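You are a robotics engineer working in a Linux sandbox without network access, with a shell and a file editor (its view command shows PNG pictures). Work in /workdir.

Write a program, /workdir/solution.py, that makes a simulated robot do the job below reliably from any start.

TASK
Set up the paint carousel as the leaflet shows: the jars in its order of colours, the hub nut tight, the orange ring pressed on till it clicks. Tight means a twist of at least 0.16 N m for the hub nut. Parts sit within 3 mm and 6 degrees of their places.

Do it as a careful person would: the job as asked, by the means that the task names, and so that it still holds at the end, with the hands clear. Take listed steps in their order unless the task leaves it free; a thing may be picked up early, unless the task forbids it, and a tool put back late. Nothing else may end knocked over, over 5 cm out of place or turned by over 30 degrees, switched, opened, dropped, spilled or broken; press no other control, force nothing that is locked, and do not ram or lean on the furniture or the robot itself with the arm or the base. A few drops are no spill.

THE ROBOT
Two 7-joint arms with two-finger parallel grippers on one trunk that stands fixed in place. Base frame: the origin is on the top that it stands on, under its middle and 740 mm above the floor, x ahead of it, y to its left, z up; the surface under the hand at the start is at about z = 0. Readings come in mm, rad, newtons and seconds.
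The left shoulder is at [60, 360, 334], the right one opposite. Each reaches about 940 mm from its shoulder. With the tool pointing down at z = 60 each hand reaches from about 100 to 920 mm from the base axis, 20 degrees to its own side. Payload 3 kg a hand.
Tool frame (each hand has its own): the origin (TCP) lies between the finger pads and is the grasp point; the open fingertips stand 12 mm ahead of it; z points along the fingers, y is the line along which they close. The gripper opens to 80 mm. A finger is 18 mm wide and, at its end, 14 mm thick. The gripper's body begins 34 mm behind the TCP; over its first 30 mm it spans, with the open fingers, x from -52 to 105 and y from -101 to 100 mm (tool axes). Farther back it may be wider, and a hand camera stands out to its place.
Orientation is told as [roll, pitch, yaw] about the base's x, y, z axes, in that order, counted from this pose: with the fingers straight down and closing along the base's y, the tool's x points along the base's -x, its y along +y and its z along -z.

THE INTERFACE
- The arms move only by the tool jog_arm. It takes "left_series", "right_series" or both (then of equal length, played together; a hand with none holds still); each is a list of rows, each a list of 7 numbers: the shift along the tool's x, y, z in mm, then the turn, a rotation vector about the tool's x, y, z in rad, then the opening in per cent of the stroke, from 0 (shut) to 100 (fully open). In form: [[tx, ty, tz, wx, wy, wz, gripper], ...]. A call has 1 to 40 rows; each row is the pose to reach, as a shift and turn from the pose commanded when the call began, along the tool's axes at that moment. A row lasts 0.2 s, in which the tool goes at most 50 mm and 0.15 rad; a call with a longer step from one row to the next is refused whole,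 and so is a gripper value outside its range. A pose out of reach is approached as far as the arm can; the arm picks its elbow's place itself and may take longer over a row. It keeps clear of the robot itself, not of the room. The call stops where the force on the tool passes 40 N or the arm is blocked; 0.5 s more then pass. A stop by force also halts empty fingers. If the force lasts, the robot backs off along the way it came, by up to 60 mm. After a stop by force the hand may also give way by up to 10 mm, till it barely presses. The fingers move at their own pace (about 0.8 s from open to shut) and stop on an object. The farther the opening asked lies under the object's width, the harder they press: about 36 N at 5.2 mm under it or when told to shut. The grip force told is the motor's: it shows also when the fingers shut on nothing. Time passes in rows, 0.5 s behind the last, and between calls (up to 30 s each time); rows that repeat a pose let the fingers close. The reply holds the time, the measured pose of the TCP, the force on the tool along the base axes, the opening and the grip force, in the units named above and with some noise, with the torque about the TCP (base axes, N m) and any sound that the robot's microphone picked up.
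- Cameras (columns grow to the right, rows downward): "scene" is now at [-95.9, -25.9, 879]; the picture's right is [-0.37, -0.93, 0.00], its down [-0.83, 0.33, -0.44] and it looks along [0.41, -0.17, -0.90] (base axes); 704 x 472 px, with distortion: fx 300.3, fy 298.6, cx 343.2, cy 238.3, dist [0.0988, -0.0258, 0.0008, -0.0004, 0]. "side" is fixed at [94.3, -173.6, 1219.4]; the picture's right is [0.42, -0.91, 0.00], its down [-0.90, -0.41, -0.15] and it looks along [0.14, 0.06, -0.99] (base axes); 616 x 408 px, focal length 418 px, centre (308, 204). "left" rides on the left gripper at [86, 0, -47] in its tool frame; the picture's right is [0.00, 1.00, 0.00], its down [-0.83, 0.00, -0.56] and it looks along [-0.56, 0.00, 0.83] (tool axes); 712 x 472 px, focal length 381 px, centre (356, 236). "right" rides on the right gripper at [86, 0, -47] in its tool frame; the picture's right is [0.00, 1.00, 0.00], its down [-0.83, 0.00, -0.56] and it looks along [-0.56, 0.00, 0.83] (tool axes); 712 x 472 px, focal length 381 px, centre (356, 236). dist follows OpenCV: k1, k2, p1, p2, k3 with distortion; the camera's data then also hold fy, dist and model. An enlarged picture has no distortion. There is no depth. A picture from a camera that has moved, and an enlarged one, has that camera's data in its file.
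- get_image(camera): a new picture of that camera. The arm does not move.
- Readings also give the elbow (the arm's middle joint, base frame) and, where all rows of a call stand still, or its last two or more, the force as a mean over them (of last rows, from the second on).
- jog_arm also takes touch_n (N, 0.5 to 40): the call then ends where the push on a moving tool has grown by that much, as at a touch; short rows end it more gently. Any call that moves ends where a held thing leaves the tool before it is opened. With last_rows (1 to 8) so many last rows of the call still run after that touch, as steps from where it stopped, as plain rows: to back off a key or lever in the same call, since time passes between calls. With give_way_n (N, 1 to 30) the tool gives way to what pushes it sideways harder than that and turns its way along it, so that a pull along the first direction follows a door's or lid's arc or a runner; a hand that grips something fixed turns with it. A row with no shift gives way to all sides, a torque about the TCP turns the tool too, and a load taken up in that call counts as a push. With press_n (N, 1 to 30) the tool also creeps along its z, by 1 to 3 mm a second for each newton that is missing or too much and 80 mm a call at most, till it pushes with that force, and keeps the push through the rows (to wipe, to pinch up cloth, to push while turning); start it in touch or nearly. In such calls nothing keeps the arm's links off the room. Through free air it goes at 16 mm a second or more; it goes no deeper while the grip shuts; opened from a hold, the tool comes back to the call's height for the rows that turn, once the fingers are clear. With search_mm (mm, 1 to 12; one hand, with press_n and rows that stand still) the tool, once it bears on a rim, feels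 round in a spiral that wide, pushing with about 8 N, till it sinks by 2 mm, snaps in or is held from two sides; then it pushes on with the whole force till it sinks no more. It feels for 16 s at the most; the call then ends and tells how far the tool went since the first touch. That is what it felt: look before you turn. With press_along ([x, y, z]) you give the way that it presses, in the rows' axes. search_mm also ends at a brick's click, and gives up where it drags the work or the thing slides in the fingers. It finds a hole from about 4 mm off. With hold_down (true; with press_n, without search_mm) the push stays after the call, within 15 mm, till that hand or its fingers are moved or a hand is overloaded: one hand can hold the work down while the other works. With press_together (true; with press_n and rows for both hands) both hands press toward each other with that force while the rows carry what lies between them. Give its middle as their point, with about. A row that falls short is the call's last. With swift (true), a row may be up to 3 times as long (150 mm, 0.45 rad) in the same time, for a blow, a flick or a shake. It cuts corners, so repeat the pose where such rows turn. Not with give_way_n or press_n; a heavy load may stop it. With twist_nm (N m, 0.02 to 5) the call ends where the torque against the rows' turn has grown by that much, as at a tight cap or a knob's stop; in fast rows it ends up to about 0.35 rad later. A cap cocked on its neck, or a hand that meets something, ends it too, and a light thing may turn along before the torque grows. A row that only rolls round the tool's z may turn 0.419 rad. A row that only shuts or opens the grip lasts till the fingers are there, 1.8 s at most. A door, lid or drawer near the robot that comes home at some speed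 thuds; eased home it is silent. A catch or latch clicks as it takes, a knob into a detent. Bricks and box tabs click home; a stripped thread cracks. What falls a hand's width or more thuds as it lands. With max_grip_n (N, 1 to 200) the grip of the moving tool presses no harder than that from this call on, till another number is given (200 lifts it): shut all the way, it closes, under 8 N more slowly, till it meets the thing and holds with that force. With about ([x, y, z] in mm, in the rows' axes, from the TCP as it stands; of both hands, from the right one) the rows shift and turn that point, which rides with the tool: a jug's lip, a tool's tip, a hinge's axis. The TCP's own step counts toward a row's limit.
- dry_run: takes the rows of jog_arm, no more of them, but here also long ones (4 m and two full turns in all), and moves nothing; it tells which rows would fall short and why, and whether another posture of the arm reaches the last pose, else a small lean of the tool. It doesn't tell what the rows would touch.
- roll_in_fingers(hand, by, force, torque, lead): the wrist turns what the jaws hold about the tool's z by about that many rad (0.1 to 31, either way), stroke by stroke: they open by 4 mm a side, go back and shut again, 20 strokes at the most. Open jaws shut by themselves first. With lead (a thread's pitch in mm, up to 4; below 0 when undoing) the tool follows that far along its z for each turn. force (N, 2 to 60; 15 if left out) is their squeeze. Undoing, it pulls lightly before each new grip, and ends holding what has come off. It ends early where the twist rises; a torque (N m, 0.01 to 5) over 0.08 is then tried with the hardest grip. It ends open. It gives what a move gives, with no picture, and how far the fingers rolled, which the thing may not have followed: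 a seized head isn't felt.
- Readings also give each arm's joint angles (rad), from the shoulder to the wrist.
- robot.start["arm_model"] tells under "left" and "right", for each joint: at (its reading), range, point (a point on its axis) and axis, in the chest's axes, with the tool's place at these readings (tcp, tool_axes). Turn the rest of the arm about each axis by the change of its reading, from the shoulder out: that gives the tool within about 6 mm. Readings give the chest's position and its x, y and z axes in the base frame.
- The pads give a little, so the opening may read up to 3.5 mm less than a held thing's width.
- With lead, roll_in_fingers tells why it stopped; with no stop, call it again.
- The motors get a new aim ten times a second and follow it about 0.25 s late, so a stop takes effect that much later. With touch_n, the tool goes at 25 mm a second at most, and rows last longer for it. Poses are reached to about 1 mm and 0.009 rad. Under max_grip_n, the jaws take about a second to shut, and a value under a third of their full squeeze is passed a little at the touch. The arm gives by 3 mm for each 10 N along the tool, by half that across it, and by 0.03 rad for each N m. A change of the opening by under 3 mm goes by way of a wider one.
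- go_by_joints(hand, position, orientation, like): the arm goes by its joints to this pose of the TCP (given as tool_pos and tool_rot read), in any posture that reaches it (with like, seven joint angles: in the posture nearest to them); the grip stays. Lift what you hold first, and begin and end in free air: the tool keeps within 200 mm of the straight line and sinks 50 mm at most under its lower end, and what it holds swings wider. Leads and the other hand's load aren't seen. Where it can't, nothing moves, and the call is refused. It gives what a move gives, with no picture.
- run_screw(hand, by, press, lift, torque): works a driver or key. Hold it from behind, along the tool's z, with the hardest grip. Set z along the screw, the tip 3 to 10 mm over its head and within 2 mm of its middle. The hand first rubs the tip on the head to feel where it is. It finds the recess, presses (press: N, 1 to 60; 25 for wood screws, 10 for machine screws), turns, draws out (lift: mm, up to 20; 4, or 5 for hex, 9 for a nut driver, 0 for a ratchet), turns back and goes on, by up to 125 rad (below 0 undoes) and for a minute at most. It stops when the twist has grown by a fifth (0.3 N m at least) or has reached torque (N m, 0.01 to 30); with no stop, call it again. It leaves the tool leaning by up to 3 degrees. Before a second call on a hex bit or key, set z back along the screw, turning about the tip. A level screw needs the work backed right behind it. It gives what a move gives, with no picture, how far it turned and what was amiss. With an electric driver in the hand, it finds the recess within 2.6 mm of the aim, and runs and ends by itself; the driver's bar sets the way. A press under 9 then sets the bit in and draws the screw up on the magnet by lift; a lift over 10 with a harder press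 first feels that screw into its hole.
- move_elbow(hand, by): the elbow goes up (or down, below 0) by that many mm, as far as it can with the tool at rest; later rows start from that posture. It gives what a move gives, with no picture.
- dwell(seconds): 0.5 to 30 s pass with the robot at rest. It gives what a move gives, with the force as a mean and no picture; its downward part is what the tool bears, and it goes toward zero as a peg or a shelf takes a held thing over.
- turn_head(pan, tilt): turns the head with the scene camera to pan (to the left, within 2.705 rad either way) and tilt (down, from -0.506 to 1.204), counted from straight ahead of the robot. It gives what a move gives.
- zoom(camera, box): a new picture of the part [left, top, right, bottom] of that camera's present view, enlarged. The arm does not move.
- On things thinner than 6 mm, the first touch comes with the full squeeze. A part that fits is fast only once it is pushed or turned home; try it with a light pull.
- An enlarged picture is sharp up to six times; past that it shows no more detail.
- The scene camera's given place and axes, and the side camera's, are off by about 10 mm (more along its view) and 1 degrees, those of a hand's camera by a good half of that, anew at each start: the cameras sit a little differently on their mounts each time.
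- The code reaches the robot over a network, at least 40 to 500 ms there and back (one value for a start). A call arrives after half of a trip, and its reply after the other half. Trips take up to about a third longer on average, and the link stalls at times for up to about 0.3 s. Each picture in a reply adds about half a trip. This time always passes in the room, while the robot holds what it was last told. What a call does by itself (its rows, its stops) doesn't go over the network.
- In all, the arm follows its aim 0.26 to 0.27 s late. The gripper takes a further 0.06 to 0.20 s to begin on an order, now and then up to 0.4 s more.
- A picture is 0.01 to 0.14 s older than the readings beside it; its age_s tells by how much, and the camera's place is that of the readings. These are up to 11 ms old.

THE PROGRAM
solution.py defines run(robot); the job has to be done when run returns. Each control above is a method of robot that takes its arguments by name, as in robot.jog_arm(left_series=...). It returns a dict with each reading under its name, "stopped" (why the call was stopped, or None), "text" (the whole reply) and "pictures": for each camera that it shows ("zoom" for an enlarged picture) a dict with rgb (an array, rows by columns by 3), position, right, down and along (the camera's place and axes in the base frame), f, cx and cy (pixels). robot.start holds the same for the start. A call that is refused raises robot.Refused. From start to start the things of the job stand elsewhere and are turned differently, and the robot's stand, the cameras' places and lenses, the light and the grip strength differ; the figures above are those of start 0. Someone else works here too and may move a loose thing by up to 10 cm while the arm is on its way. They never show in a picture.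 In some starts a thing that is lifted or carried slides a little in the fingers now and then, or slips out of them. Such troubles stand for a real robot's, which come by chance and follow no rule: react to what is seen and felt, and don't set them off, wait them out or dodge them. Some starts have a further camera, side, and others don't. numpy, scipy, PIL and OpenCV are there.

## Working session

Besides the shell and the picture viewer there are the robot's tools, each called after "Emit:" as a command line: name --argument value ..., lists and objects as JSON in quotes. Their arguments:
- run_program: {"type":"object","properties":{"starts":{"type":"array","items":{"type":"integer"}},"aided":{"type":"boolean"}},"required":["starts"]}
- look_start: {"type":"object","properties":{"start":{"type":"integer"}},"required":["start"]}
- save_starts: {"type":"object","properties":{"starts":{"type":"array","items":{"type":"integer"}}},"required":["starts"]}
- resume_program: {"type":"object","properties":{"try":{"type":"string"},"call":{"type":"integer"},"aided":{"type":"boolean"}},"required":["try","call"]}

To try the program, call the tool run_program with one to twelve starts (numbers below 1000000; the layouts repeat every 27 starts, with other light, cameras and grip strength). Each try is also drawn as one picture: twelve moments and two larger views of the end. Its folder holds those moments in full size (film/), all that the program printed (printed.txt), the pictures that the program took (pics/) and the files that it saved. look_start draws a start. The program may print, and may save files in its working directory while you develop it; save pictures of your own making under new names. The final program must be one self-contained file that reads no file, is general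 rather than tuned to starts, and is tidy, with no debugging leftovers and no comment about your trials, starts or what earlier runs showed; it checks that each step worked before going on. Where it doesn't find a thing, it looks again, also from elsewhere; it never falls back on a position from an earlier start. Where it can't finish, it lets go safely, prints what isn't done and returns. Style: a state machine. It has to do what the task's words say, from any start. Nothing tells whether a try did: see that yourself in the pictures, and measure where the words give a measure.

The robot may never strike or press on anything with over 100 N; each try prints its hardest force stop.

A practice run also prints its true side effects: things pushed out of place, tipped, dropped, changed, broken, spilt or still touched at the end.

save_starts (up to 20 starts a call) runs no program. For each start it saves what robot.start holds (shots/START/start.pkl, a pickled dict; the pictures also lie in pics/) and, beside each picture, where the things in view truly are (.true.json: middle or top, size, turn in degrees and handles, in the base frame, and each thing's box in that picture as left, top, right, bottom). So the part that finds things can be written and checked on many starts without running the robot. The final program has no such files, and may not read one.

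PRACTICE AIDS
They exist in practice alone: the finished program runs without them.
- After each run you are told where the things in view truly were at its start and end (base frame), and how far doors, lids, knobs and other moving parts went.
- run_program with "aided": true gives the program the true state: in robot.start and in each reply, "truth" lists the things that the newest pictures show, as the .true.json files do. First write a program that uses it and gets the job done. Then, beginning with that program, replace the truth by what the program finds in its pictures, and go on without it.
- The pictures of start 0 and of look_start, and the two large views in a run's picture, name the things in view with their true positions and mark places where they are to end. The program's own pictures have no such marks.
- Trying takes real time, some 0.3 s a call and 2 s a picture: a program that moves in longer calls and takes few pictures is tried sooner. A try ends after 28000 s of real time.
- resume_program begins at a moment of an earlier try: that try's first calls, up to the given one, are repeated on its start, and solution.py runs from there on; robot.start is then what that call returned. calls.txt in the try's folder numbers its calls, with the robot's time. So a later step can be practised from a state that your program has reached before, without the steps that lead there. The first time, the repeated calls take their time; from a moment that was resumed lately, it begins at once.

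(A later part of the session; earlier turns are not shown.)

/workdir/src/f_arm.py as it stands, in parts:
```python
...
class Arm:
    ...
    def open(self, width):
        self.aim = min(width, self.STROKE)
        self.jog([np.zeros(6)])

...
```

View /tmp/last_041a.png

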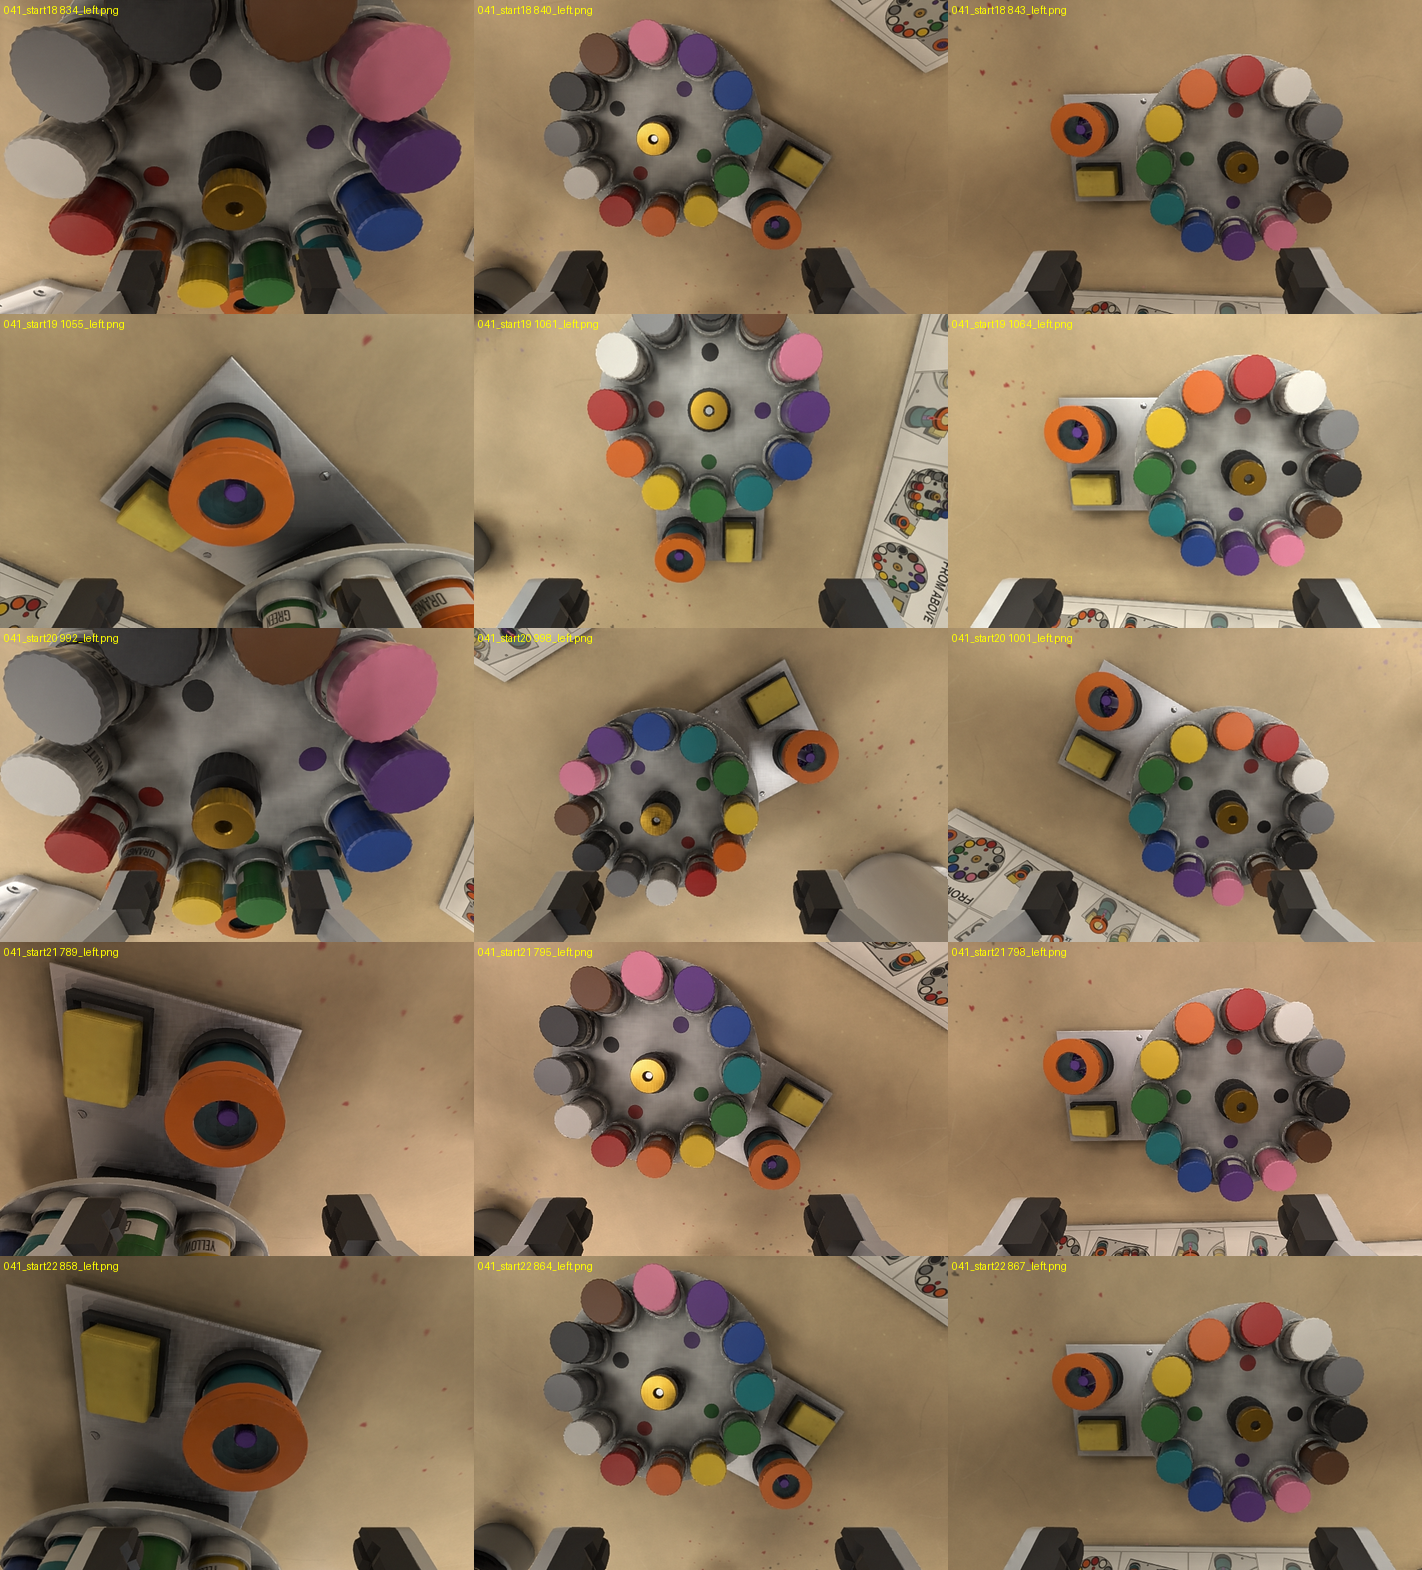

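View /workdir/runs/041_start23/film.png

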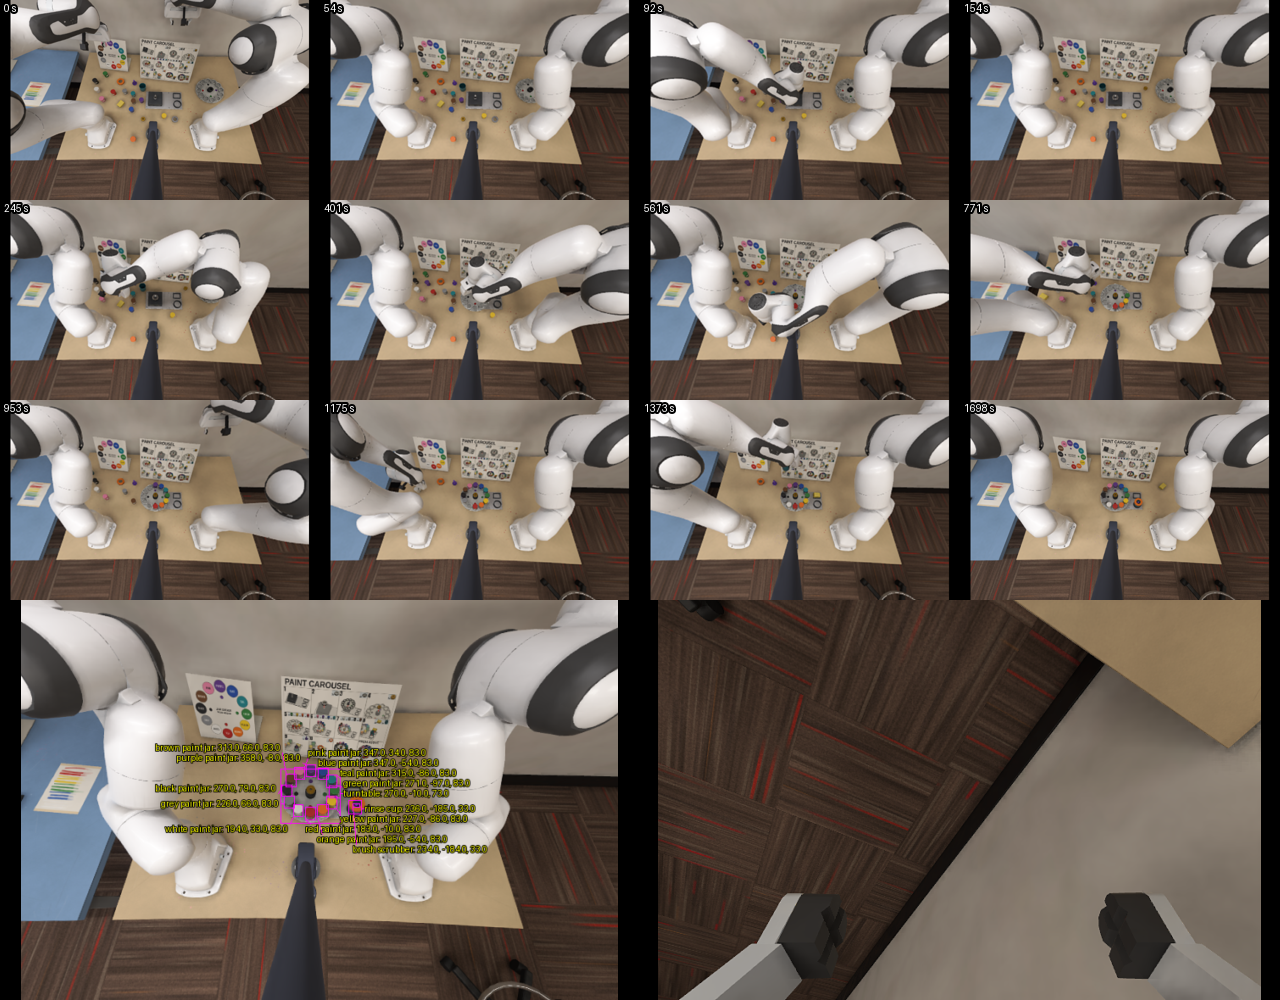

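```bash
cd /workdir; cat > dev/mont.py <<'EOF'
import sys, glob, os
from PIL import Image, ImageDraw
d = sys.argv[1]; lo, hi = int(sys.argv[2]), int(sys.argv[3]); cols = int(sys.argv[4]) if len(sys.argv) > 4 else 5
ps = sorted(glob.glob(f'runs/{d}/pics/*.png'), key=lambda p: int(os.path.basename(p).split('_')[0]))
ps = [p for p in ps if lo <= int(os.path.basename(p).split('_')[0]) <= hi]
W = 1600//cols; H = W*2//3
im = Image.new('RGB', (W*cols, H*((len(ps)+cols-1)//cols)))
for i, p in enumerate(ps):
    t = Image.open(p).convert('RGB').resize((W, H), Image.LANCZOS)
    ImageDraw.Draw(t).text((4, 4), os.path.basename(p), fill=(255, 255, 0))
    im.paste(t, (i%cols*W, i//cols*H))
im.save('/tmp/m.png')
EOF
python3 dev/mont.py 041_start23 930 1125 5; sed -n 1,660p src/h_job.py
```

```text
# ---------------------------------------------------------------- the job

# Where the cameras look over the table from: side, the camera's place, the tool's pitch and yaw.
SURVEY = [("left", (400, 380, 480), 0.35, 0), ("left", (200, 170, 480), 0.6, 0),
          ("right", (200, -170, 480), 0.6, 0), ("right", (400, -250, 480), 0.35, 0)]
CORNERS = [("left", (330, 600, 420), 0.6, 0.9), ("left", (480, 200, 420), 0.5, -1.5),
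           ("right", (480, -200, 420), 0.5, 1.5), ("right", (330, -600, 420), 0.6, -0.9)]
PATIENCE = 14  # troubles with one part before the job is given up
MOST_STEPS = 900


class GiveUp(Exception):
    """The job cannot be finished."""


class Job:
    """The state machine: each state is a method that returns the next one.

    wake - survey - calibrate - locate, and then for each part:
    choose - plan - approach - grasp - carry - align - seat | thread, tighten | snap_on - release - verify.
    A part that is in the way, out of one arm's reach or on its side goes by set_aside and set_down first.
    Any trouble leads to recover, and on to put_back or search. Last come inspect and centre.
    """

    def __init__(self, robot):
        self.arms = [Arm(robot, side) for side in ("left", "right")]
        self.arm, self.room, self.views = None, Room(), []
        self.name, self.grip, self.move, self.goal = None, None, None, None  # the part at hand and its plan
        self.aside, self.rough = False, False  # whether it goes to a free spot, and by a rough grasp
        self.held, self.held_as_seen = None, None  # its pose in the tool's frame
        self.just_found = None  # the part that was looked at closely since the last grasp
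        self.hemmed_in = {}  # the parts that room is being made for, and where
        self.fastened = set()  # the parts that were felt to get tight or heard to click
        self.troubles, self.asides, self.dead_ends, self.centrings = Counter(), Counter(), Counter(), 0
        self.rng = np.random.default_rng(0)

    def run(self):
        state = self.wake
        for _ in range(MOST_STEPS):
            try:
                state = state()
            except (Trouble, ValueError, cv2.error) as trouble:  # the last two: a picture that shows too little
                print(f"{self.name or 'setting out'}: {trouble}")
                self.troubles[self.name] += 1
                state = self.recover if self.troubles[self.name] <= PATIENCE else None
            except GiveUp as reason:
                print(f"{self.name}: {reason}")
                state = None
            if not state:
                break
        self.finish()

    # -- moving about and looking

    def use(self, arm):
        """Makes this the arm at work; the other one goes to its rest."""
        if self.arm not in (None, arm):
            self.park()
        self.arm = arm

    def park(self):
        arm = self.arm
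        if offset(arm.pose, arm.rest)[0] < 20 or self.travel(arm.rest):
            return
        for shift in (120 * UP, 120 * LEVEL[0], 120 * unit(arm.rest.p - arm.pose.p)):
            if self.travel(arm.pose.shifted(shift)) and self.travel(arm.rest):
                return
        raise Trouble(f"the {arm.side} arm has no way to its rest")

    def rise(self):
        """Takes the hand up to the travel height by the clearest way that the arm can go."""
        arm, bodies = self.arm, self.room.bodies(but=[self.name])
        if arm.pose.p[2] > TRAVEL_HEIGHT - 10:
            return
        backs = (-arm.pose.R[:, 2], UP) if arm.pose.p[2] < HOVER else (0 * UP,)
        ways = [[hover, top] for back in backs for top, hover, _ in ladders(arm, arm.pose, back)]
        gaps = [clearance(way, hand_points(arm.aim), bodies, 8.0) for way in ways]
        for gap, way in sorted(zip(gaps, ways), key=lambda option: -option[0]):
            if arm.can_follow(way):
                return arm.go(way) if gap > 3 else arm.go(way, touch_n=8)

    def travel(self, pose):
        """Takes the empty hand to a pose at the travel height or over it, if there is a way.
        The arm itself keeps clear of the robot."""
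        self.rise()
        arm, things = self.arm, self.room.things()
        points = hand_points(arm.aim)
        here, there = clearance([arm.pose], points, things), clearance([pose], points, things)
        for stops in routes(arm, arm.pose, pose):
            path = arm.swing([arm.pose] + stops)
            if there > 5 and clearance([arm.pose] + path, points, things) >= min(here, there, 12) - 3:
                if all(arm.jump(stop) for stop in stops):
                    return True
                path = arm.swing([arm.pose] + stops)
                if arm.can_follow(path):
                    arm.go(path)
                    return True
        return False

    def look_from(self, pose):
        if not (self.arm.can_reach(pose) and self.travel(pose)):
            return []
        if self.arm.aim < Arm.STROKE:
            self.arm.open(Arm.STROKE)
        return [self.arm.look()]

    def look_round(self, stations):
        views = []
        for side, place, pitch, yaw in stations:
            self.use(next(arm for arm in self.arms if arm.side == side))
            views += self.look_from(camera_pose(np.array(place), 0, yaw, pitch))
        return views

    def look_at(self, point, distance, count, pitch=0.35, span=None):
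        """Pictures of a point from different sides, if need be from farther off and lower down;
        with `span`, enlarged ones. The hands stay ahead of the shoulders, away from the mast."""
        views, screens = [], [body for body in self.room.bodies() if body.distance(point) > 12]
        for away, slope, apart in ((distance, pitch, 1.3), (distance + 80, -0.3, 0.7)):
            poses = [camera_pose(point, away, yaw, slope) for yaw in np.arange(12) * np.pi / 6]
            poses = [pose for pose in poses if min(pose.p[0], wrist_of(pose)[0]) > self.arm.shoulder[0]
                     and not any(body.hides(point[None], pose.world(CAMERA_PLACE)) for body in screens)]
            for arm in sorted(self.arms, key=lambda arm: reach_cost(arm, point) + (arm is not self.arm)):
                for _, pose in rated(arm, poses, hand_points(Arm.STROKE), self.room.bodies()):
                    if len(views) < count and all(offset(pose, view.tool)[1] > apart for view in views):
                        self.use(arm)
                        views += [arm.enlarge(view, point, span) if span else view for view in self.look_from(pose)]
        return views

    def close_views(self, point):
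        return self.look_at(point, 255, 3, pitch=0.0, span=SHAPES[self.name].radius + 36)

    def ever_wider_looks(self, point):
        if point is not None:
            yield self.look_at(point, 330, 2)
            yield self.look_round(SURVEY)
        for station in CORNERS:
            yield self.look_round([station])
        if point is None:
            yield self.look_round(SURVEY)

    def near(self, point, but=()):
        return [body for body in self.room.bodies(but) if body.distance(point) < 200]

    def identify(self, views):
        """Brings the loose parts' poses up to date with what these views show."""
        room = self.room
        if "turntable" not in room.parts:
            pose = find_turntable(views, room.fixed())
            room.parts.update({"turntable": pose} if pose else {})
        loose = [name for name in room.waiting()
                 if name != "turntable" and (name not in room.parts or room.parts[name].lean < UPRIGHT)]
        known = room.bodies(but=loose)
        names = [name for name in loose if name not in room.parts
                 or tone_at(views, room.parts[name].world(face_points(name)), known) is not None]
        if names:
            room.parts.update(named(sightings(views, names, known), names, room.parts))
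        print("   parts", {n: p.p[:2].round().tolist() for n, p in room.parts.items() if n in names})  # dev

    def look_closely(self, spot):
        """The part's pose from enlarged pictures of that spot, whichever way up it is; or None."""
        views = self.close_views(spot)
        fit = examine(views, self.name, spot, self.near(spot, but=[self.name]), 2) if views else None
        return fit.pose if fit and fit.quality > 0.45 else None

    def spots_of_part(self, views):
        """Where these views show something like the part, the likeliest first."""
        room, name = self.room, self.name
        if name in room.parts:
            yield room.body(name).middle
        known = room.bodies(but=[name])
        masks = known, [body for body in known if body.shape not in (BASE, TURNTABLE)]
        spots = [spot for masked in masks for spot in coloured_spots(views, name, known, masked)]
        spots += round_spots(views, name, known) if name != "sponge" else []
        if name in COLOURLESS and "nut" in room.mounted:  # it hardly stands out from the turntable
            spots += list(room.parts["turntable"].world(np.vstack([GROOVE, SOCKETS[JARS.index(name):]]) + 22 * UP))
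        fits = [examine(views, name, spot, self.near(spot, but=[name]), 1) for spot in distinct(spots)]
        fits = sorted((fit for fit in fits if fit.quality > 0.2), key=lambda fit: -fit.quality)
        yield from distinct([Body(SHAPES[name], fit.pose).middle for fit in fits])[:3]

    def find_small_part(self, views):
        self.identify(views)
        closer = map(self.look_closely, self.spots_of_part(views))
        return next(filter(None, closer), self.room.parts.get(self.name))

    def recognise(self, views, name, pose):
        """The pose of a part that should be at `pose`, or None if the views don't show it there."""
        blockers = self.near(pose.p, but=[name])
        fit = fit_pose(views, SHAPES[name], pose, level_freedoms(name, pose), (6, 4, 2, 1.5), blockers)
        has_face = name != "turntable" and pose.lean < UPRIGHT
        tone = tone_at(views, fit.pose.world(face_points(name)), blockers) if has_face else None
        print("   recognise", name, fit.pose.p, fit.pose.p - pose.p, "%.3f q %.2f n %d" % (offset(fit.pose, pose)[1], *fit[1:]), tone, tone is not None and tone_gap(tone, name))  # dev
        return fit.pose if fit.quality > 0.35 and (tone is None or tone_gap(tone, name) < 5) else None

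    def is_in_place(self, views, name):
        place = self.room.place_of(name)
        seen = self.recognise(views, name, place)
        return bool(seen) and offset(seen, place)[0] < (3.5 if name in (*JARS, "sponge") else 2.8)

    def has_got_into_place(self, views):
        middle = Body(SHAPES[self.name], self.room.place_of(self.name)).middle
        return self.is_in_place(views, self.name) and self.is_in_place(self.close_views(middle), self.name)

    def is_on_its_place(self):
        """Whether the part stands in its place or just over it, mounted or not."""
        pose, place = self.room.parts[self.name], self.room.place_of(self.name)
        return norm((pose.p - place.p)[:2]) < 5 and abs(pose.p[2] - place.p[2]) < 14 and pose.lean < 2 * UPRIGHT

    def check_carousel(self, views, blockers=()):
        """Measures how the mounted turntable is turned; it has some play on its shaft."""
        room = self.room
        blockers = [*blockers, *(room.body(name) for name in room.mounted & {"nut"})]
        fit = fit_pose(views, room.carousel(), room.parts["turntable"], SLIDE_AND_SPIN, (8, 5, 3, 2, 1.5), blockers)
        print("   carousel %.2f deg q %.2f n %d" % (np.degrees(wrap(fit.pose.yaw - self.room.place_of("turntable").yaw)), *fit[1:]))  # dev
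        place = room.place_of("turntable")
        if fit.quality < 0.25 or offset(fit.pose, place)[0] > 3:
            raise Trouble("the turntable is not seen in its place")
        room.turn_carousel(Pose((fit.pose.p + place.p) / 2, fit.pose.R))

    def fit_in_fingers(self, view, pose, freedoms=None, reaches=(5, 3, 2, 1, 1)):
        """Fits the held part; the pads leave it free to shift along them and to turn between them."""
        freedoms = freedoms or ((0, 2, 4, 5) if self.name == "turntable" else (0, 2, 4))
        neighbours = [self.room.body(name) for name in self.room.loose_near(pose.p, but=[self.name])]
        return fit_pose([view], SHAPES[self.name], pose, freedoms, reaches, neighbours, view.tool)

    def slide_in_fingers(self, view):
        """How the part has moved in the tool's frame since it was last seen there; None if it has not."""
        before = view.tool * self.held_as_seen
        stayed = self.fit_in_fingers(view, before, (2,), (1,))
        starts = [before.shifted(-drop * UP) for drop in (0, 7)]
        sunk = [self.fit_in_fingers(view, start, (2,)) for start in starts]
        tipped = [self.fit_in_fingers(view, start) for start in starts]
        print("   slid", *["%.2f" % f.quality for f in [stayed, *sunk, *tipped]])  # dev
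        options = [(stayed.quality + 0.22, stayed), *((fit.quality + 0.08, fit) for fit in sunk),
                   *((fit.quality, fit) for fit in tipped)]
        best = max(options, key=lambda option: option[0])[1]
        if best.quality < 0.25 or not self.is_holding():
            raise Trouble("it is not seen between the fingers")
        if best is not stayed: print("   SLIDE", view.tool.local(best.pose.p) - self.held_as_seen.p, offset(best.pose, before)[1])  # dev
        return None if best is stayed else view.tool.inverse() * best.pose * self.held_as_seen.inverse()

    def is_holding(self):
        if self.held is None or self.arm.aim > 0:
            return False
        return self.arm.opening > 4 if self.grip.rough else -4.5 < self.arm.opening - self.grip.width < 3

    def is_over_goal(self):
        return self.goal is not None and norm((self.arm.pose.p - self.put().p)[:2]) < 20

    def is_stuck(self):
        """Tries to draw the held part up from its goal."""
        return self.is_over_goal() and self.arm.follow([self.put().shifted(HOVER * UP)], touch_n=12)

    def put(self):
        return self.goal * self.held.inverse()

    # -- states: getting to know the table

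    def wake(self):
        for arm in self.arms:
            arm.go([arm.pose.at_height(arm.rest.p[2])])
        for arm in sorted(self.arms, key=lambda arm: -arm.sign * arm.pose.p[1]):
            self.use(arm)
        return self.survey

    def survey(self):
        self.views = self.look_round(SURVEY)
        self.room.base = find_base(self.views) or find_base(self.views + self.look_round(CORNERS))
        if not self.room.base:
            raise Trouble("the carousel's base is not seen")
        self.room.cards = find_cards(self.views, self.room.fixed())
        return self.calibrate

    def calibrate(self):
        """Learns how each camera sits on its hand, and where exactly the base is."""
        fits = []
        for arm in sorted(self.arms, key=lambda arm: arm is not self.arm):
            self.use(arm)
            radius, azimuth = arm.polar(self.room.base * Pose([0, -55, 0]))[:2]
            views = [view for view in self.views if view.lens is arm.lens]
< truncated lines 281-339 >
...that has fallen over is righted on the way, or else roughly moved as it lies."""
        spots = {arm: self.spots_for(arm, room) if self.aside else None for arm in self.arms}
        return itertools.islice(self.rough_offers(room, spots), 30) if self.rough else self.proper_offers(room, spots)

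    def proper_offers(self, room, spots):
        name, pose = self.name, room.parts[self.name]
        tilts = TILTS[::-1] if pose.lean > FALLEN else TILTS
        for grips in grips_of(name, pose) if self.aside else [[GRIPS[kind_of(name)]]]:
            planners = [Planner(arm, room, name, grip, spots[arm]) for arm in self.arms for grip in grips]
            for tilt in tilts if self.aside or name == "turntable" else [0.0]:
                offers = [(planner, picks) for planner in planners
                          if (picks := planner.picks(grasps(name, planner.grip, pose, tilt)))]
                if offers: print("   offers", tilt, "aside" * self.aside, [(p.arm.side, p.grip.wide, len(k), round(k[0][0], 1)) for p, k in offers])  # dev
                yield from sorted(offers, key=lambda offer: offer[1][0][0] + (offer[0].arm is not self.arm))

    def rough_offers(self, room, spots):
        name, offered = self.name, {arm: [] for arm in self.arms}
        for grip, pose in rough_grasps(room.body(name), room.bodies(but=[name]), GRIPS[kind_of(name)].force, self.rng):
            for arm in sorted(self.arms, key=lambda arm: awkwardness(arm, pose)):
                if awkwardness(arm, pose) < 14 and all(offset(pose, other)[1] > 0.2 for other in offered[arm]):
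                    planner = Planner(arm, room, name, grip, spots[arm], righting=False)
                    if (picks := planner.picks([pose])) and any(planner.ways_out(pose)):
                        print("   rough", arm.side, pose.p, tool_angles(pose.R), "w %.1f o %.1f c %.1f" % (grip.width, grip.wide, picks[0][0]))  # dev
                        offered[arm].append(pose)
                        yield planner, picks

    def plan(self):
        """Finds an arm and a grasp. A part that cannot go straight to its place is set aside first."""
        for planner, picks in self.offers(self.room):
            self.use(planner.arm)
            self.grip, self.move = planner.grip, planner.search(picks, self.travel)
            if self.move:
                return self.approach
        if self.name in self.room.mounted:
            raise GiveUp("no arm can turn it to the middle of its play")
        return self.make_room if self.aside or self.room.is_crowded(self.name) else self.set_aside

    def set_aside(self):
        self.aside, self.rough = True, False
        self.asides[self.name] += 1
        self.room.shunned.append(self.room.parts[self.name].at_height(0).p)
        if self.asides[self.name] > PATIENCE:
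            raise GiveUp("no arm can take it to its place")
        return self.plan

    def make_room(self):
        """Turns to a neighbour that keeps the hand from the part, or from its place; else to rough grasps."""
        room = self.room
        self.hemmed_in[self.name] = (room.parts[self.name] if self.aside else room.place_of(self.name)).at_height(0).p
        neighbours = room.loose_near(self.hemmed_in[self.name], but=self.hemmed_in)

        def is_free_without(names):
            cleared = room.lacking(names)
            return any(self.offers(cleared)) if self.aside else not cleared.is_crowded(self.name)

        if neighbours and is_free_without(neighbours):
            count = next((k for k in range(1, len(neighbours)) if is_free_without(neighbours[:k])), len(neighbours))
            self.name = neighbours[count - 1]
            return self.set_aside
        if self.aside and not self.rough:
            self.rough = True
            return self.plan
        self.dead_ends[self.name] += 1
        if self.dead_ends[self.name] > 3:
            raise GiveUp("no arm can get at it")
        raise Trouble("no grasp is found")

    def approach(self):
        """Comes down to over the part and looks whether it is still there."""
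        _, hover, _ = self.move.ladder
        self.arm.aim = self.grip.wide
        self.arm.go([hover])
        if self.grip.rough:
            return self.grasp
        believed = self.room.parts[self.name]
        seen = self.recognise([self.arm.look()], self.name, believed)
        if not seen:
            if self.just_found == self.name:  # the fingers will tell
                return self.grasp
            raise Trouble("it is no longer where it was")
        self.room.parts[self.name] = seen
        if offset(seen, believed)[0] > 6:
            return self.plan
        self.move.ladder[1:] = [seen * believed.inverse() * pose for pose in self.move.ladder[1:]]
        return self.grasp

    def grasp(self):
        arm, (_, hover, pick) = self.arm, self.move.ladder
        self.goal, self.just_found = None, None
        if arm.lower(pick, unit(hover.p - pick.p)) > 2.5:
            raise Trouble("the fingers met something on their way down")
        arm.shut(self.grip.force)
        self.held = held_in(arm.pose, self.room.parts[self.name])
        if not self.is_holding():
            raise Trouble("the fingers did not close on it")
        if not self.aside and self.is_on_its_place():
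            self.goal, self.held_as_seen = Pose(self.move.goal.p, spun((arm.pose * self.held).yaw)), None
            return self.centre if self.name in self.room.mounted else self.mounting()
        if self.grip.rough:
            self.goal, self.held_as_seen = self.move.goal, None
            return self.carry
        view = arm.look()
        fit = self.fit_in_fingers(view, view.tool * self.held, reaches=(3, 2, 1, 1))
        print("   held", self.held.p, "seen", view.tool.local(fit.pose.p), fit[1:])  # dev
        is_seen = fit.quality > 0.3 and fit.count > 30  # a neighbour may stand before the camera
        self.held_as_seen, self.goal = view.tool.inverse() * fit.pose if is_seen else self.held, self.move.goal
        return self.carry

    def carry(self):
        top, hover, _ = self.move.ladder
        caution = {"touch_n": 12} if self.grip.rough else {}
        self.arm.go([hover], step=20.0, **caution)
        self.arm.go([top] + self.move.route, step=30.0)
        return self.set_down if self.grip.rough else self.align

    def align(self):
        """Over the goal: looks how the part lies in the fingers and, for a jar, where its socket is."""
        view = self.arm.look()
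        slide, put = self.slide_in_fingers(view), self.put()
        if slide:
            self.held, self.held_as_seen = slide * self.held, slide * self.held_as_seen
        if self.aside:
            if slide:
                part = Body(SHAPES[self.name], put * self.held)
                self.goal = resting(part.shape, part.middle, part.pose.R)
            return self.set_down
        if self.name in JARS:
            self.check_carousel([view], [Body(JAR, view.tool * self.held)])
            self.goal = Pose(self.room.place_of(self.name).p, self.goal.R)
        return self.mounting()

    def mounting(self):
        return {"nut": self.thread, "ring": self.snap_on}.get(self.name, self.seat)

    def set_down(self):
        if self.arm.lower(self.put().shifted(-1.5 * UP)) > (28 if self.grip.rough else 8):
            self.room.shunned.append(self.goal.at_height(0).p)
            raise Trouble("it met something on its way down to the table")
        return self.release

    def seat(self):
        """Lowers the part into its place; if it binds, pushes, and then feels round for the way in."""
        arm, put = self.arm, self.put()
        arm.lower(put)
        for force, options in ((8, {}), (10, {"search_mm": 5})):
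            if arm.pose.p[2] - put.p[2] > 1.5 and self.name not in DROPS:
                arm.press(force, **options)
        print("   seat", arm.pose.p - put.p)  # dev
        if arm.pose.p[2] - put.p[2] > 3.5:
            raise Trouble("it does not go into its place")
        return self.release

    def regrip(self, force):
        """Lets go of the nut, turns the wrist back and takes hold again."""
        arm = self.arm
        arm.open(self.grip.loose)
        arm.twist(min(arm.free_turn - 5.0, 0), step=0.4)
        arm.go([Pose([*self.goal.p[:2], arm.pose.p[2]], tool_axes(0, 0, tool_angles(arm.pose.R)[2]))])
        arm.shut(force)
        if not self.is_holding():
            raise Trouble("the fingers did not close on it")

    def thread(self):
        """Sets the nut on the stud and runs it down until it bears."""
        arm = self.arm
        if arm.lower(self.put().shifted(4 * UP)) > 6:
            arm.press(8, search_mm=3)
        if arm.pose.p[2] - self.put().p[2] > 11:
            raise Trouble("it does not meet the stud as it should")
        arm.twist(min(1.5, arm.free_turn - 0.2), step=0.15, press_n=3)
        for _ in range(12):
            if arm.twist(min(4.6, arm.free_turn - 0.2), THREAD_PITCH, twist_nm=0.1):
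                return self.tighten
            self.regrip(self.grip.force)
        raise Trouble("it does not come to bear")

    def tighten(self):
        arm = self.arm
        arm.shut(200)
        for _ in range(30):
            if arm.free_turn < 0.3:
                self.regrip(200)
            arm.twist(0.06)
            if arm.read("moment")[2] >= TIGHT:
                self.fastened.add("nut")
                return self.release
        raise Trouble("it does not get tight")

    def snap_on(self):
        """Presses the ring onto the cup until it clicks; from on top if the grip is not enough."""
        arm, put = self.arm, self.put()
        arm.sounds.clear()
        if arm.lower(put) > 6:
            arm.press(8, search_mm=3)
        if arm.pose.p[2] - put.p[2] > 6:
            raise Trouble("it does not sit on the cup's rim")
        for force in (15, 20):
            if not arm.sounds:
                arm.press(force)
        if not arm.sounds:
            arm.open(self.grip.loose)
            arm.go([put.shifted(25 * UP)])
            arm.open(34)
            arm.lower(put.shifted(8 * UP))
            arm.press(30)
            arm.go([put.shifted(25 * UP)])
        if not arm.sounds:
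            raise Trouble("it does not click")
        self.fastened.add("ring")
        return self.release

    def release(self):
        arm, room = self.arm, self.room
        stays_put = room.parts[self.name].lean < UPRIGHT and not self.grip.rough
        arm.open(self.grip.loose)
        room.parts[self.name], self.held = self.goal if self.aside else room.place_of(self.name), None
        arm.go([arm.pose.shifted(HOVER * UP)], step=15.0)
        if self.aside:
            return self.verify_aside if stays_put else self.search
        return self.verify

    def verify_aside(self):
        seen = self.recognise([self.arm.look()], self.name, self.room.parts[self.name])
        if not seen:
            raise Trouble("it is not seen where it was set down")
        self.room.parts[self.name] = seen
        return self.choose

    def verify(self):
        room, name, views = self.room, self.name, [self.arm.look()]
        if name in (*JARS, "turntable"):
            self.check_carousel(views, [room.body(name)] if name in JARS else [])
        if name != "turntable":
            room.parts[name] = room.place_of(name)
            if not self.is_in_place(views, name):
                raise Trouble("it is not seen in its place")
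        if name in FASTENERS and name not in self.fastened:
            raise Trouble("it is in its place, but not fast")
        room.mounted.add(name)
        return self.choose

    # -- states: after a trouble, and at the end

    def recover(self):
        arm, room = self.arm, self.room
        if not room.parts:
            return self.survey
        if self.is_holding():
            if self.name in room.mounted or self.is_stuck():
                return self.release
            again = self.is_over_goal() and not self.aside and self.troubles[self.name] % 2
            return self.align if again and self.held_as_seen else self.put_back
        if self.held and self.name not in room.mounted:  # it fell somewhere on the last stretch
            way = (room.parts[self.name].p - arm.pose.p) * [1, 1, 0]
            room.parts[self.name] = Pose(arm.pose.at_height(0).p + way * min(0.5, 80 / (norm(way) + 1)))
        self.held = None
        arm.open(max(arm.aim, self.grip.wide) if self.grip else Arm.STROKE)
        return self.choose if self.name in room.mounted else self.search

    def put_back(self):
        """Takes the part in the hand to a free spot, or to where it was, to be picked up anew."""
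        self.rise()
        self.aside = True
        arm, pose, spots = self.arm, self.room.parts[self.name], self.spots_for(self.arm, self.room)
        planner = Planner(arm, self.room, self.name, self.grip, spots, righting=False)
        found = (planner.route_for([], self.held, planner.puts(arm.pose, self.held))
                 or planner.route_for([], self.held, [(0, pose * self.held.inverse())]))
        if not found:
            raise Trouble("there is no way to set it down")
        route, self.goal = found
        arm.go(route, step=30.0)
        return self.set_down

    def inspect(self):
        """Looks over the finished carousel."""
        room = self.room
        views = self.look_at(room.base.world([0, -60, 80]), 270, 2)
        self.check_carousel(views)
        for name in ("nut", *JARS, "sponge", "ring"):
            if not self.is_in_place(views, name):
                self.name = name
                room.mounted.discard(name)
                raise Trouble("it is no longer seen in its place")
        if offset(room.parts["turntable"], room.place_of("turntable"))[1] > 0.02 and self.centrings < 4:
            self.name, self.aside, self.rough = "turntable", False, False
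            self.centrings += 1
            return self.plan
        return None

    def centre(self):
        """Turns the mounted turntable to the middle of its play."""
        self.goal = self.room.place_of("turntable")
        self.arm.twist(wrap(self.room.parts["turntable"].yaw - self.goal.yaw), step=0.03)
        return self.release

    def finish(self):
        """Puts down what is still in the hand, takes the hands clear and tells how the job stands."""
        with contextlib.suppress(Trouble):
            if self.is_holding() and not self.is_stuck():
                self.put_back()
                self.set_down()
        with contextlib.suppress(Trouble):
            if self.is_holding():
                self.arm.follow([self.arm.pose.at_height(self.grip.height)], touch_n=4)
                self.arm.open(self.grip.loose)
        with contextlib.suppress(Trouble):
            self.park()
        waiting = self.room.waiting()
        print("Not done: " + ", ".join(waiting) if waiting else "All parts are in their places.")


def run(robot):
    Job(robot).run()
```

View /tmp/m.png

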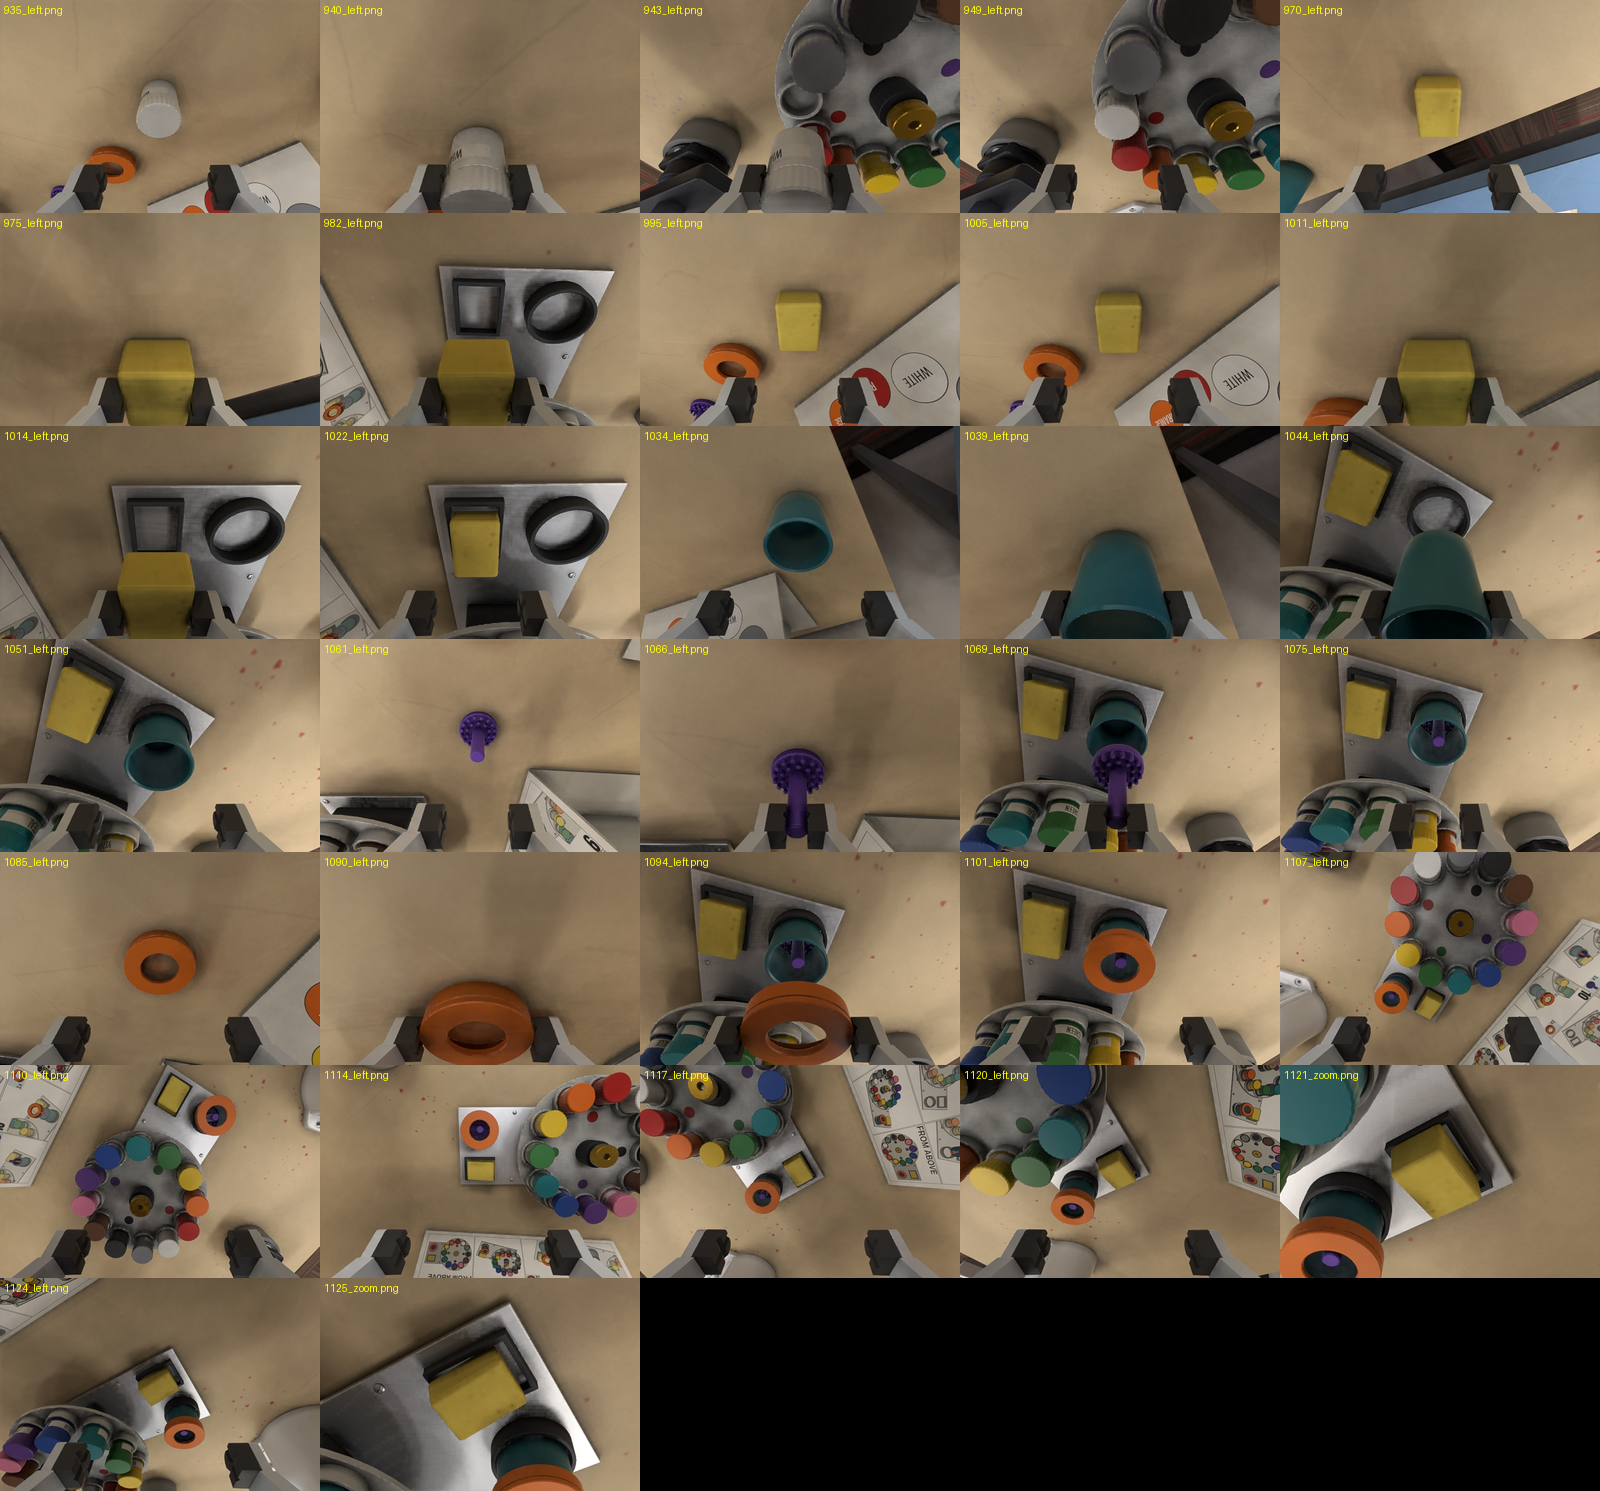

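```bash
cd /workdir; python3 - <<'EOF'
from PIL import Image, ImageDraw
d='runs/041_start23/pics/'
ps=['1014_left','1022_left','1044_left','1051_left','1075_left','1094_left','1101_left','1121_zoom','1125_zoom']
im=Image.new('RGB',(540*3,358*3))
for i,p in enumerate(ps):
    t=Image.open(d+p+'.png').convert('RGB').resize((540,358),Image.LANCZOS); ImageDraw.Draw(t).text((4,4),p,fill=(255,255,0)); im.paste(t,(i%3*540,i//3*358))
im.save('/tmp/a.png')
EOF
python3 dev/mont.py 041_start23 1126 1200 5; sed -n 274,340p src/h_job.py; awk '$1>=960 && $1<=1110' runs/041_start23/calls.txt | tr '\n' ';' | cut -c1-5000
```

```text
    def calibrate(self):
        """Learns how each camera sits on its hand, and where exactly the base is."""
        fits = []
        for arm in sorted(self.arms, key=lambda arm: arm is not self.arm):
            self.use(arm)
            radius, azimuth = arm.polar(self.room.base * Pose([0, -55, 0]))[:2]
            views = [view for view in self.views if view.lens is arm.lens]
            for wrist, z in ((1.4, 220), (-0.2, 185), (-1.8, 220)):
                views += self.look_from(arm.from_polar([max(radius, 350), azimuth, z, 0, 0.25, arm.sign * wrist]))
            fits.append(fit_mount(views, arm.lens, self.room.base, ROBOT))
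            print("  ", arm.side, len(views), fits[-1].pose.p, fits[-1].pose.yaw, fits[-1][1:], arm.lens.mount.p, 1000 * rotvec_of(arm.lens.mount.R))  # dev
        a, b = (fit.pose for fit in fits)
        if min(fit.quality for fit in fits) < 0.4 or offset(a, b)[0] > 3:
            raise Trouble("the two cameras disagree about the base")
        self.room.base = Pose((a.p + b.p) / 2, spun(a.yaw + wrap(b.yaw - a.yaw) / 2))
        return self.locate

    def locate(self):
        self.room.cards = []
        self.room.cards = find_cards(self.views, self.room.fixed())
        self.identify(self.views)
        self.room.top = TableTop(self.views, [self.room.body(name) for name in self.room.parts])
        return self.choose

    def search(self):
        """Looks for a part that is not where it was thought to be: near by, then everywhere."""
        room, name = self.room, self.name
        last = room.body(name).middle if name in room.parts else None
        room.parts.pop(name, None)
        for views in filter(None, self.ever_wider_looks(last)):
            if name == room.waiting()[0] and self.has_got_into_place(views):
                room.parts[name] = room.place_of(name)
                if name in self.fastened or name not in FASTENERS:
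                    room.mounted.add(name)
                return self.choose
            pose = find_fallen_turntable(views) if name == "turntable" else self.find_small_part(views)
            if pose:
                room.parts[name], self.just_found = pose, name
                return self.choose
        raise GiveUp("it is not to be seen anywhere")

    # -- states: moving one part

    def choose(self):
        """The next step of the leaflet; what the turntable would cover is set aside before that one."""
        room = self.room
        waiting = room.waiting()
        if not waiting:
            return self.inspect
        unseen = [name for name in waiting if name not in room.parts]
        if unseen:
            self.name = unseen[0]
            return self.search
        covered = (name for name in waiting[1:]
                   if waiting[0] == "turntable" and self.asides[name] < 4 and room.will_be_covered(name, self.arms))
        self.name = next(covered, waiting[0])
        self.aside, self.rough, self.hemmed_in = False, False, {}
        is_ready = room.parts[self.name].lean < UPRIGHT or self.name == "turntable" or self.is_on_its_place()
        return self.plan if self.name == waiting[0] and is_ready else self.set_aside

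    def spots_for(self, arm, room):
        return room.free_spots(self.name, arm, self.arms, self.hemmed_in.values())

    def offers(self, room):
        """(planner, its grasps) for the part in that room, the easiest first.
        A part that has fallen over is righted on the way, or else roughly moved as it lies."""
        spots = {arm: self.spots_for(arm, room) if self.aside else None for arm in self.arms}
960 1353.3 s dry_run;961 1353.5 s dry_run;962 1354.7 s jog_arm;963 1354.8 s get_image;964 1357.1 s jog_arm;965 1358.7 s jog_arm;966 1361.0 s jog_arm;967 1362.8 s jog_arm;968 1363.0 s get_image;969 1364.7 s jog_arm;970 1373.1 s jog_arm;971 1377.0 s jog_arm;972 1377.1 s get_image;973 1379.4 s jog_arm;974 1381.0 s jog_arm;975 1382.3 s jog_arm;976 1384.5 s jog_arm;977 1386.0 s jog_arm;978 1387.8 s jog_arm;979 1388.0 s get_image;980 1388.5 s dry_run;981 1388.7 s dry_run;982 1388.8 s dry_run;983 1388.9 s dry_run;984 1390.4 s jog_arm;985 1393.6 s go_by_joints;986 1393.7 s dry_run;987 1393.8 s dry_run;988 1395.1 s jog_arm;989 1395.2 s get_image;990 1397.4 s jog_arm;991 1399.1 s jog_arm;992 1401.3 s jog_arm;993 1402.8 s jog_arm;994 1402.9 s get_image;995 1404.6 s jog_arm;996 1411.3 s jog_arm;997 1411.4 s get_image;998 1413.5 s jog_arm;999 1415.2 s jog_arm;1000 1417.6 s jog_arm;1001 1418.7 s jog_arm;1002 1420.5 s jog_arm;1003 1420.7 s get_image;1004 1421.3 s dry_run;1005 1421.4 s dry_run;1006 1421.5 s dry_run;1007 1421.7 s dry_run;1008 1423.1 s jog_arm;1009 1426.7 s go_by_joints;1010 1426.8 s dry_run;1011 1426.9 s dry_run;1012 1428.4 s jog_arm;1013 1428.5 s get_image;1014 1430.8 s jog_arm;1015 1432.4 s jog_arm;1016 1434.6 s jog_arm;1017 1436.4 s jog_arm;1018 1436.5 s get_image;1019 1438.3 s jog_arm;1020 1445.7 s jog_arm;1021 1445.8 s get_image;1022 1448.1 s jog_arm;1023 1449.7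 s jog_arm;1024 1451.4 s jog_arm;1025 1463.3 s jog_arm;1026 1464.3 s jog_arm;1027 1466.2 s jog_arm;1028 1466.3 s get_image;1029 1466.6 s dry_run;1030 1466.7 s dry_run;1031 1468.2 s jog_arm;1032 1473.2 s go_by_joints;1033 1474.3 s jog_arm;1034 1474.4 s get_image;1035 1474.6 s dry_run;1036 1479.4 s go_by_joints;1037 1479.5 s get_image;1038 1481.1 s jog_arm;1039 1481.3 s dry_run;1040 1487.3 s go_by_joints;1041 1487.4 s get_image;1042 1487.6 s dry_run;1043 1490.8 s go_by_joints;1044 1491.0 s get_image;1045 1491.3 s dry_run;1046 1492.9 s go_by_joints;1047 1493.0 s get_image;1048 1493.2 s zoom;1049 1493.4 s dry_run;1050 1496.3 s go_by_joints;1051 1496.5 s get_image;1052 1496.7 s zoom;1053 1496.9 s dry_run;1054 1502.1 s go_by_joints;1055 1502.2 s get_image;1056 1502.4 s zoom;1057 1505.4 s dry_run;1058 1508.5 s go_by_joints;1059 1508.7 s get_image;1060 1508.9 s zoom;1061 1509.1 s dry_run;1062 1512.0 s go_by_joints;1063 1512.1 s get_image;1064 1512.3 s zoom;1065 1512.5 s dry_run;1066 1517.7 s go_by_joints;1067 1517.8 s get_image;1068 1518.0 s zoom;1069 1538.5 s go_by_joints;1070 1538.7 s dry_run;1071 1538.8 s dry_run;1072 1538.9 s dry_run;1073 1544.8 s go_by_joints;1074 1545.0 s dry_run;1075 1545.1 s dry_run;1076 1546.5 s jog_arm;1077 1548.7 s jog_arm;1078 1550.3 s jog_arm;1079 1552.6 s jog_arm;1080 1554.6 s jog_arm;1081 1558.0 s jog_arm;1082 1562.0 s jog_arm;1083 1564.2 s jog_arm;1084 1565.9 s jog_arm;1085 1568.0 s jog_arm;1086 1569.2 s jog_arm;1087 1571.0 s jog_arm;1088 1571.2 s dry_run;1089 1571.3 s dry_run;1090 1573.0 s jog_arm;1091 1575.6 s go_by_joints;1092 1577.0 s jog_arm;1093 1577.1 s get_image;1094 1577.3 s dry_run;1095 1580.1 s go_by_joints;1096 1580.2 s get_image;1097 1581.9 s dry_run;1098 1586.4 s go_by_joints;1099 1586.5 s get_image;1100 1586.7 s zoom;1101 1586.9 s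 dry_run;1102 1592.4 s go_by_joints;1103 1592.5 s get_image;1104 1592.7 s zoom;1105 1592.9 s dry_run;1106 1600.3 s go_by_joints;1107 1600.4 s get_image;1108 1600.6 s zoom;1109 1602.7 s jog_arm;1110 1602.8 s dry_run;
```

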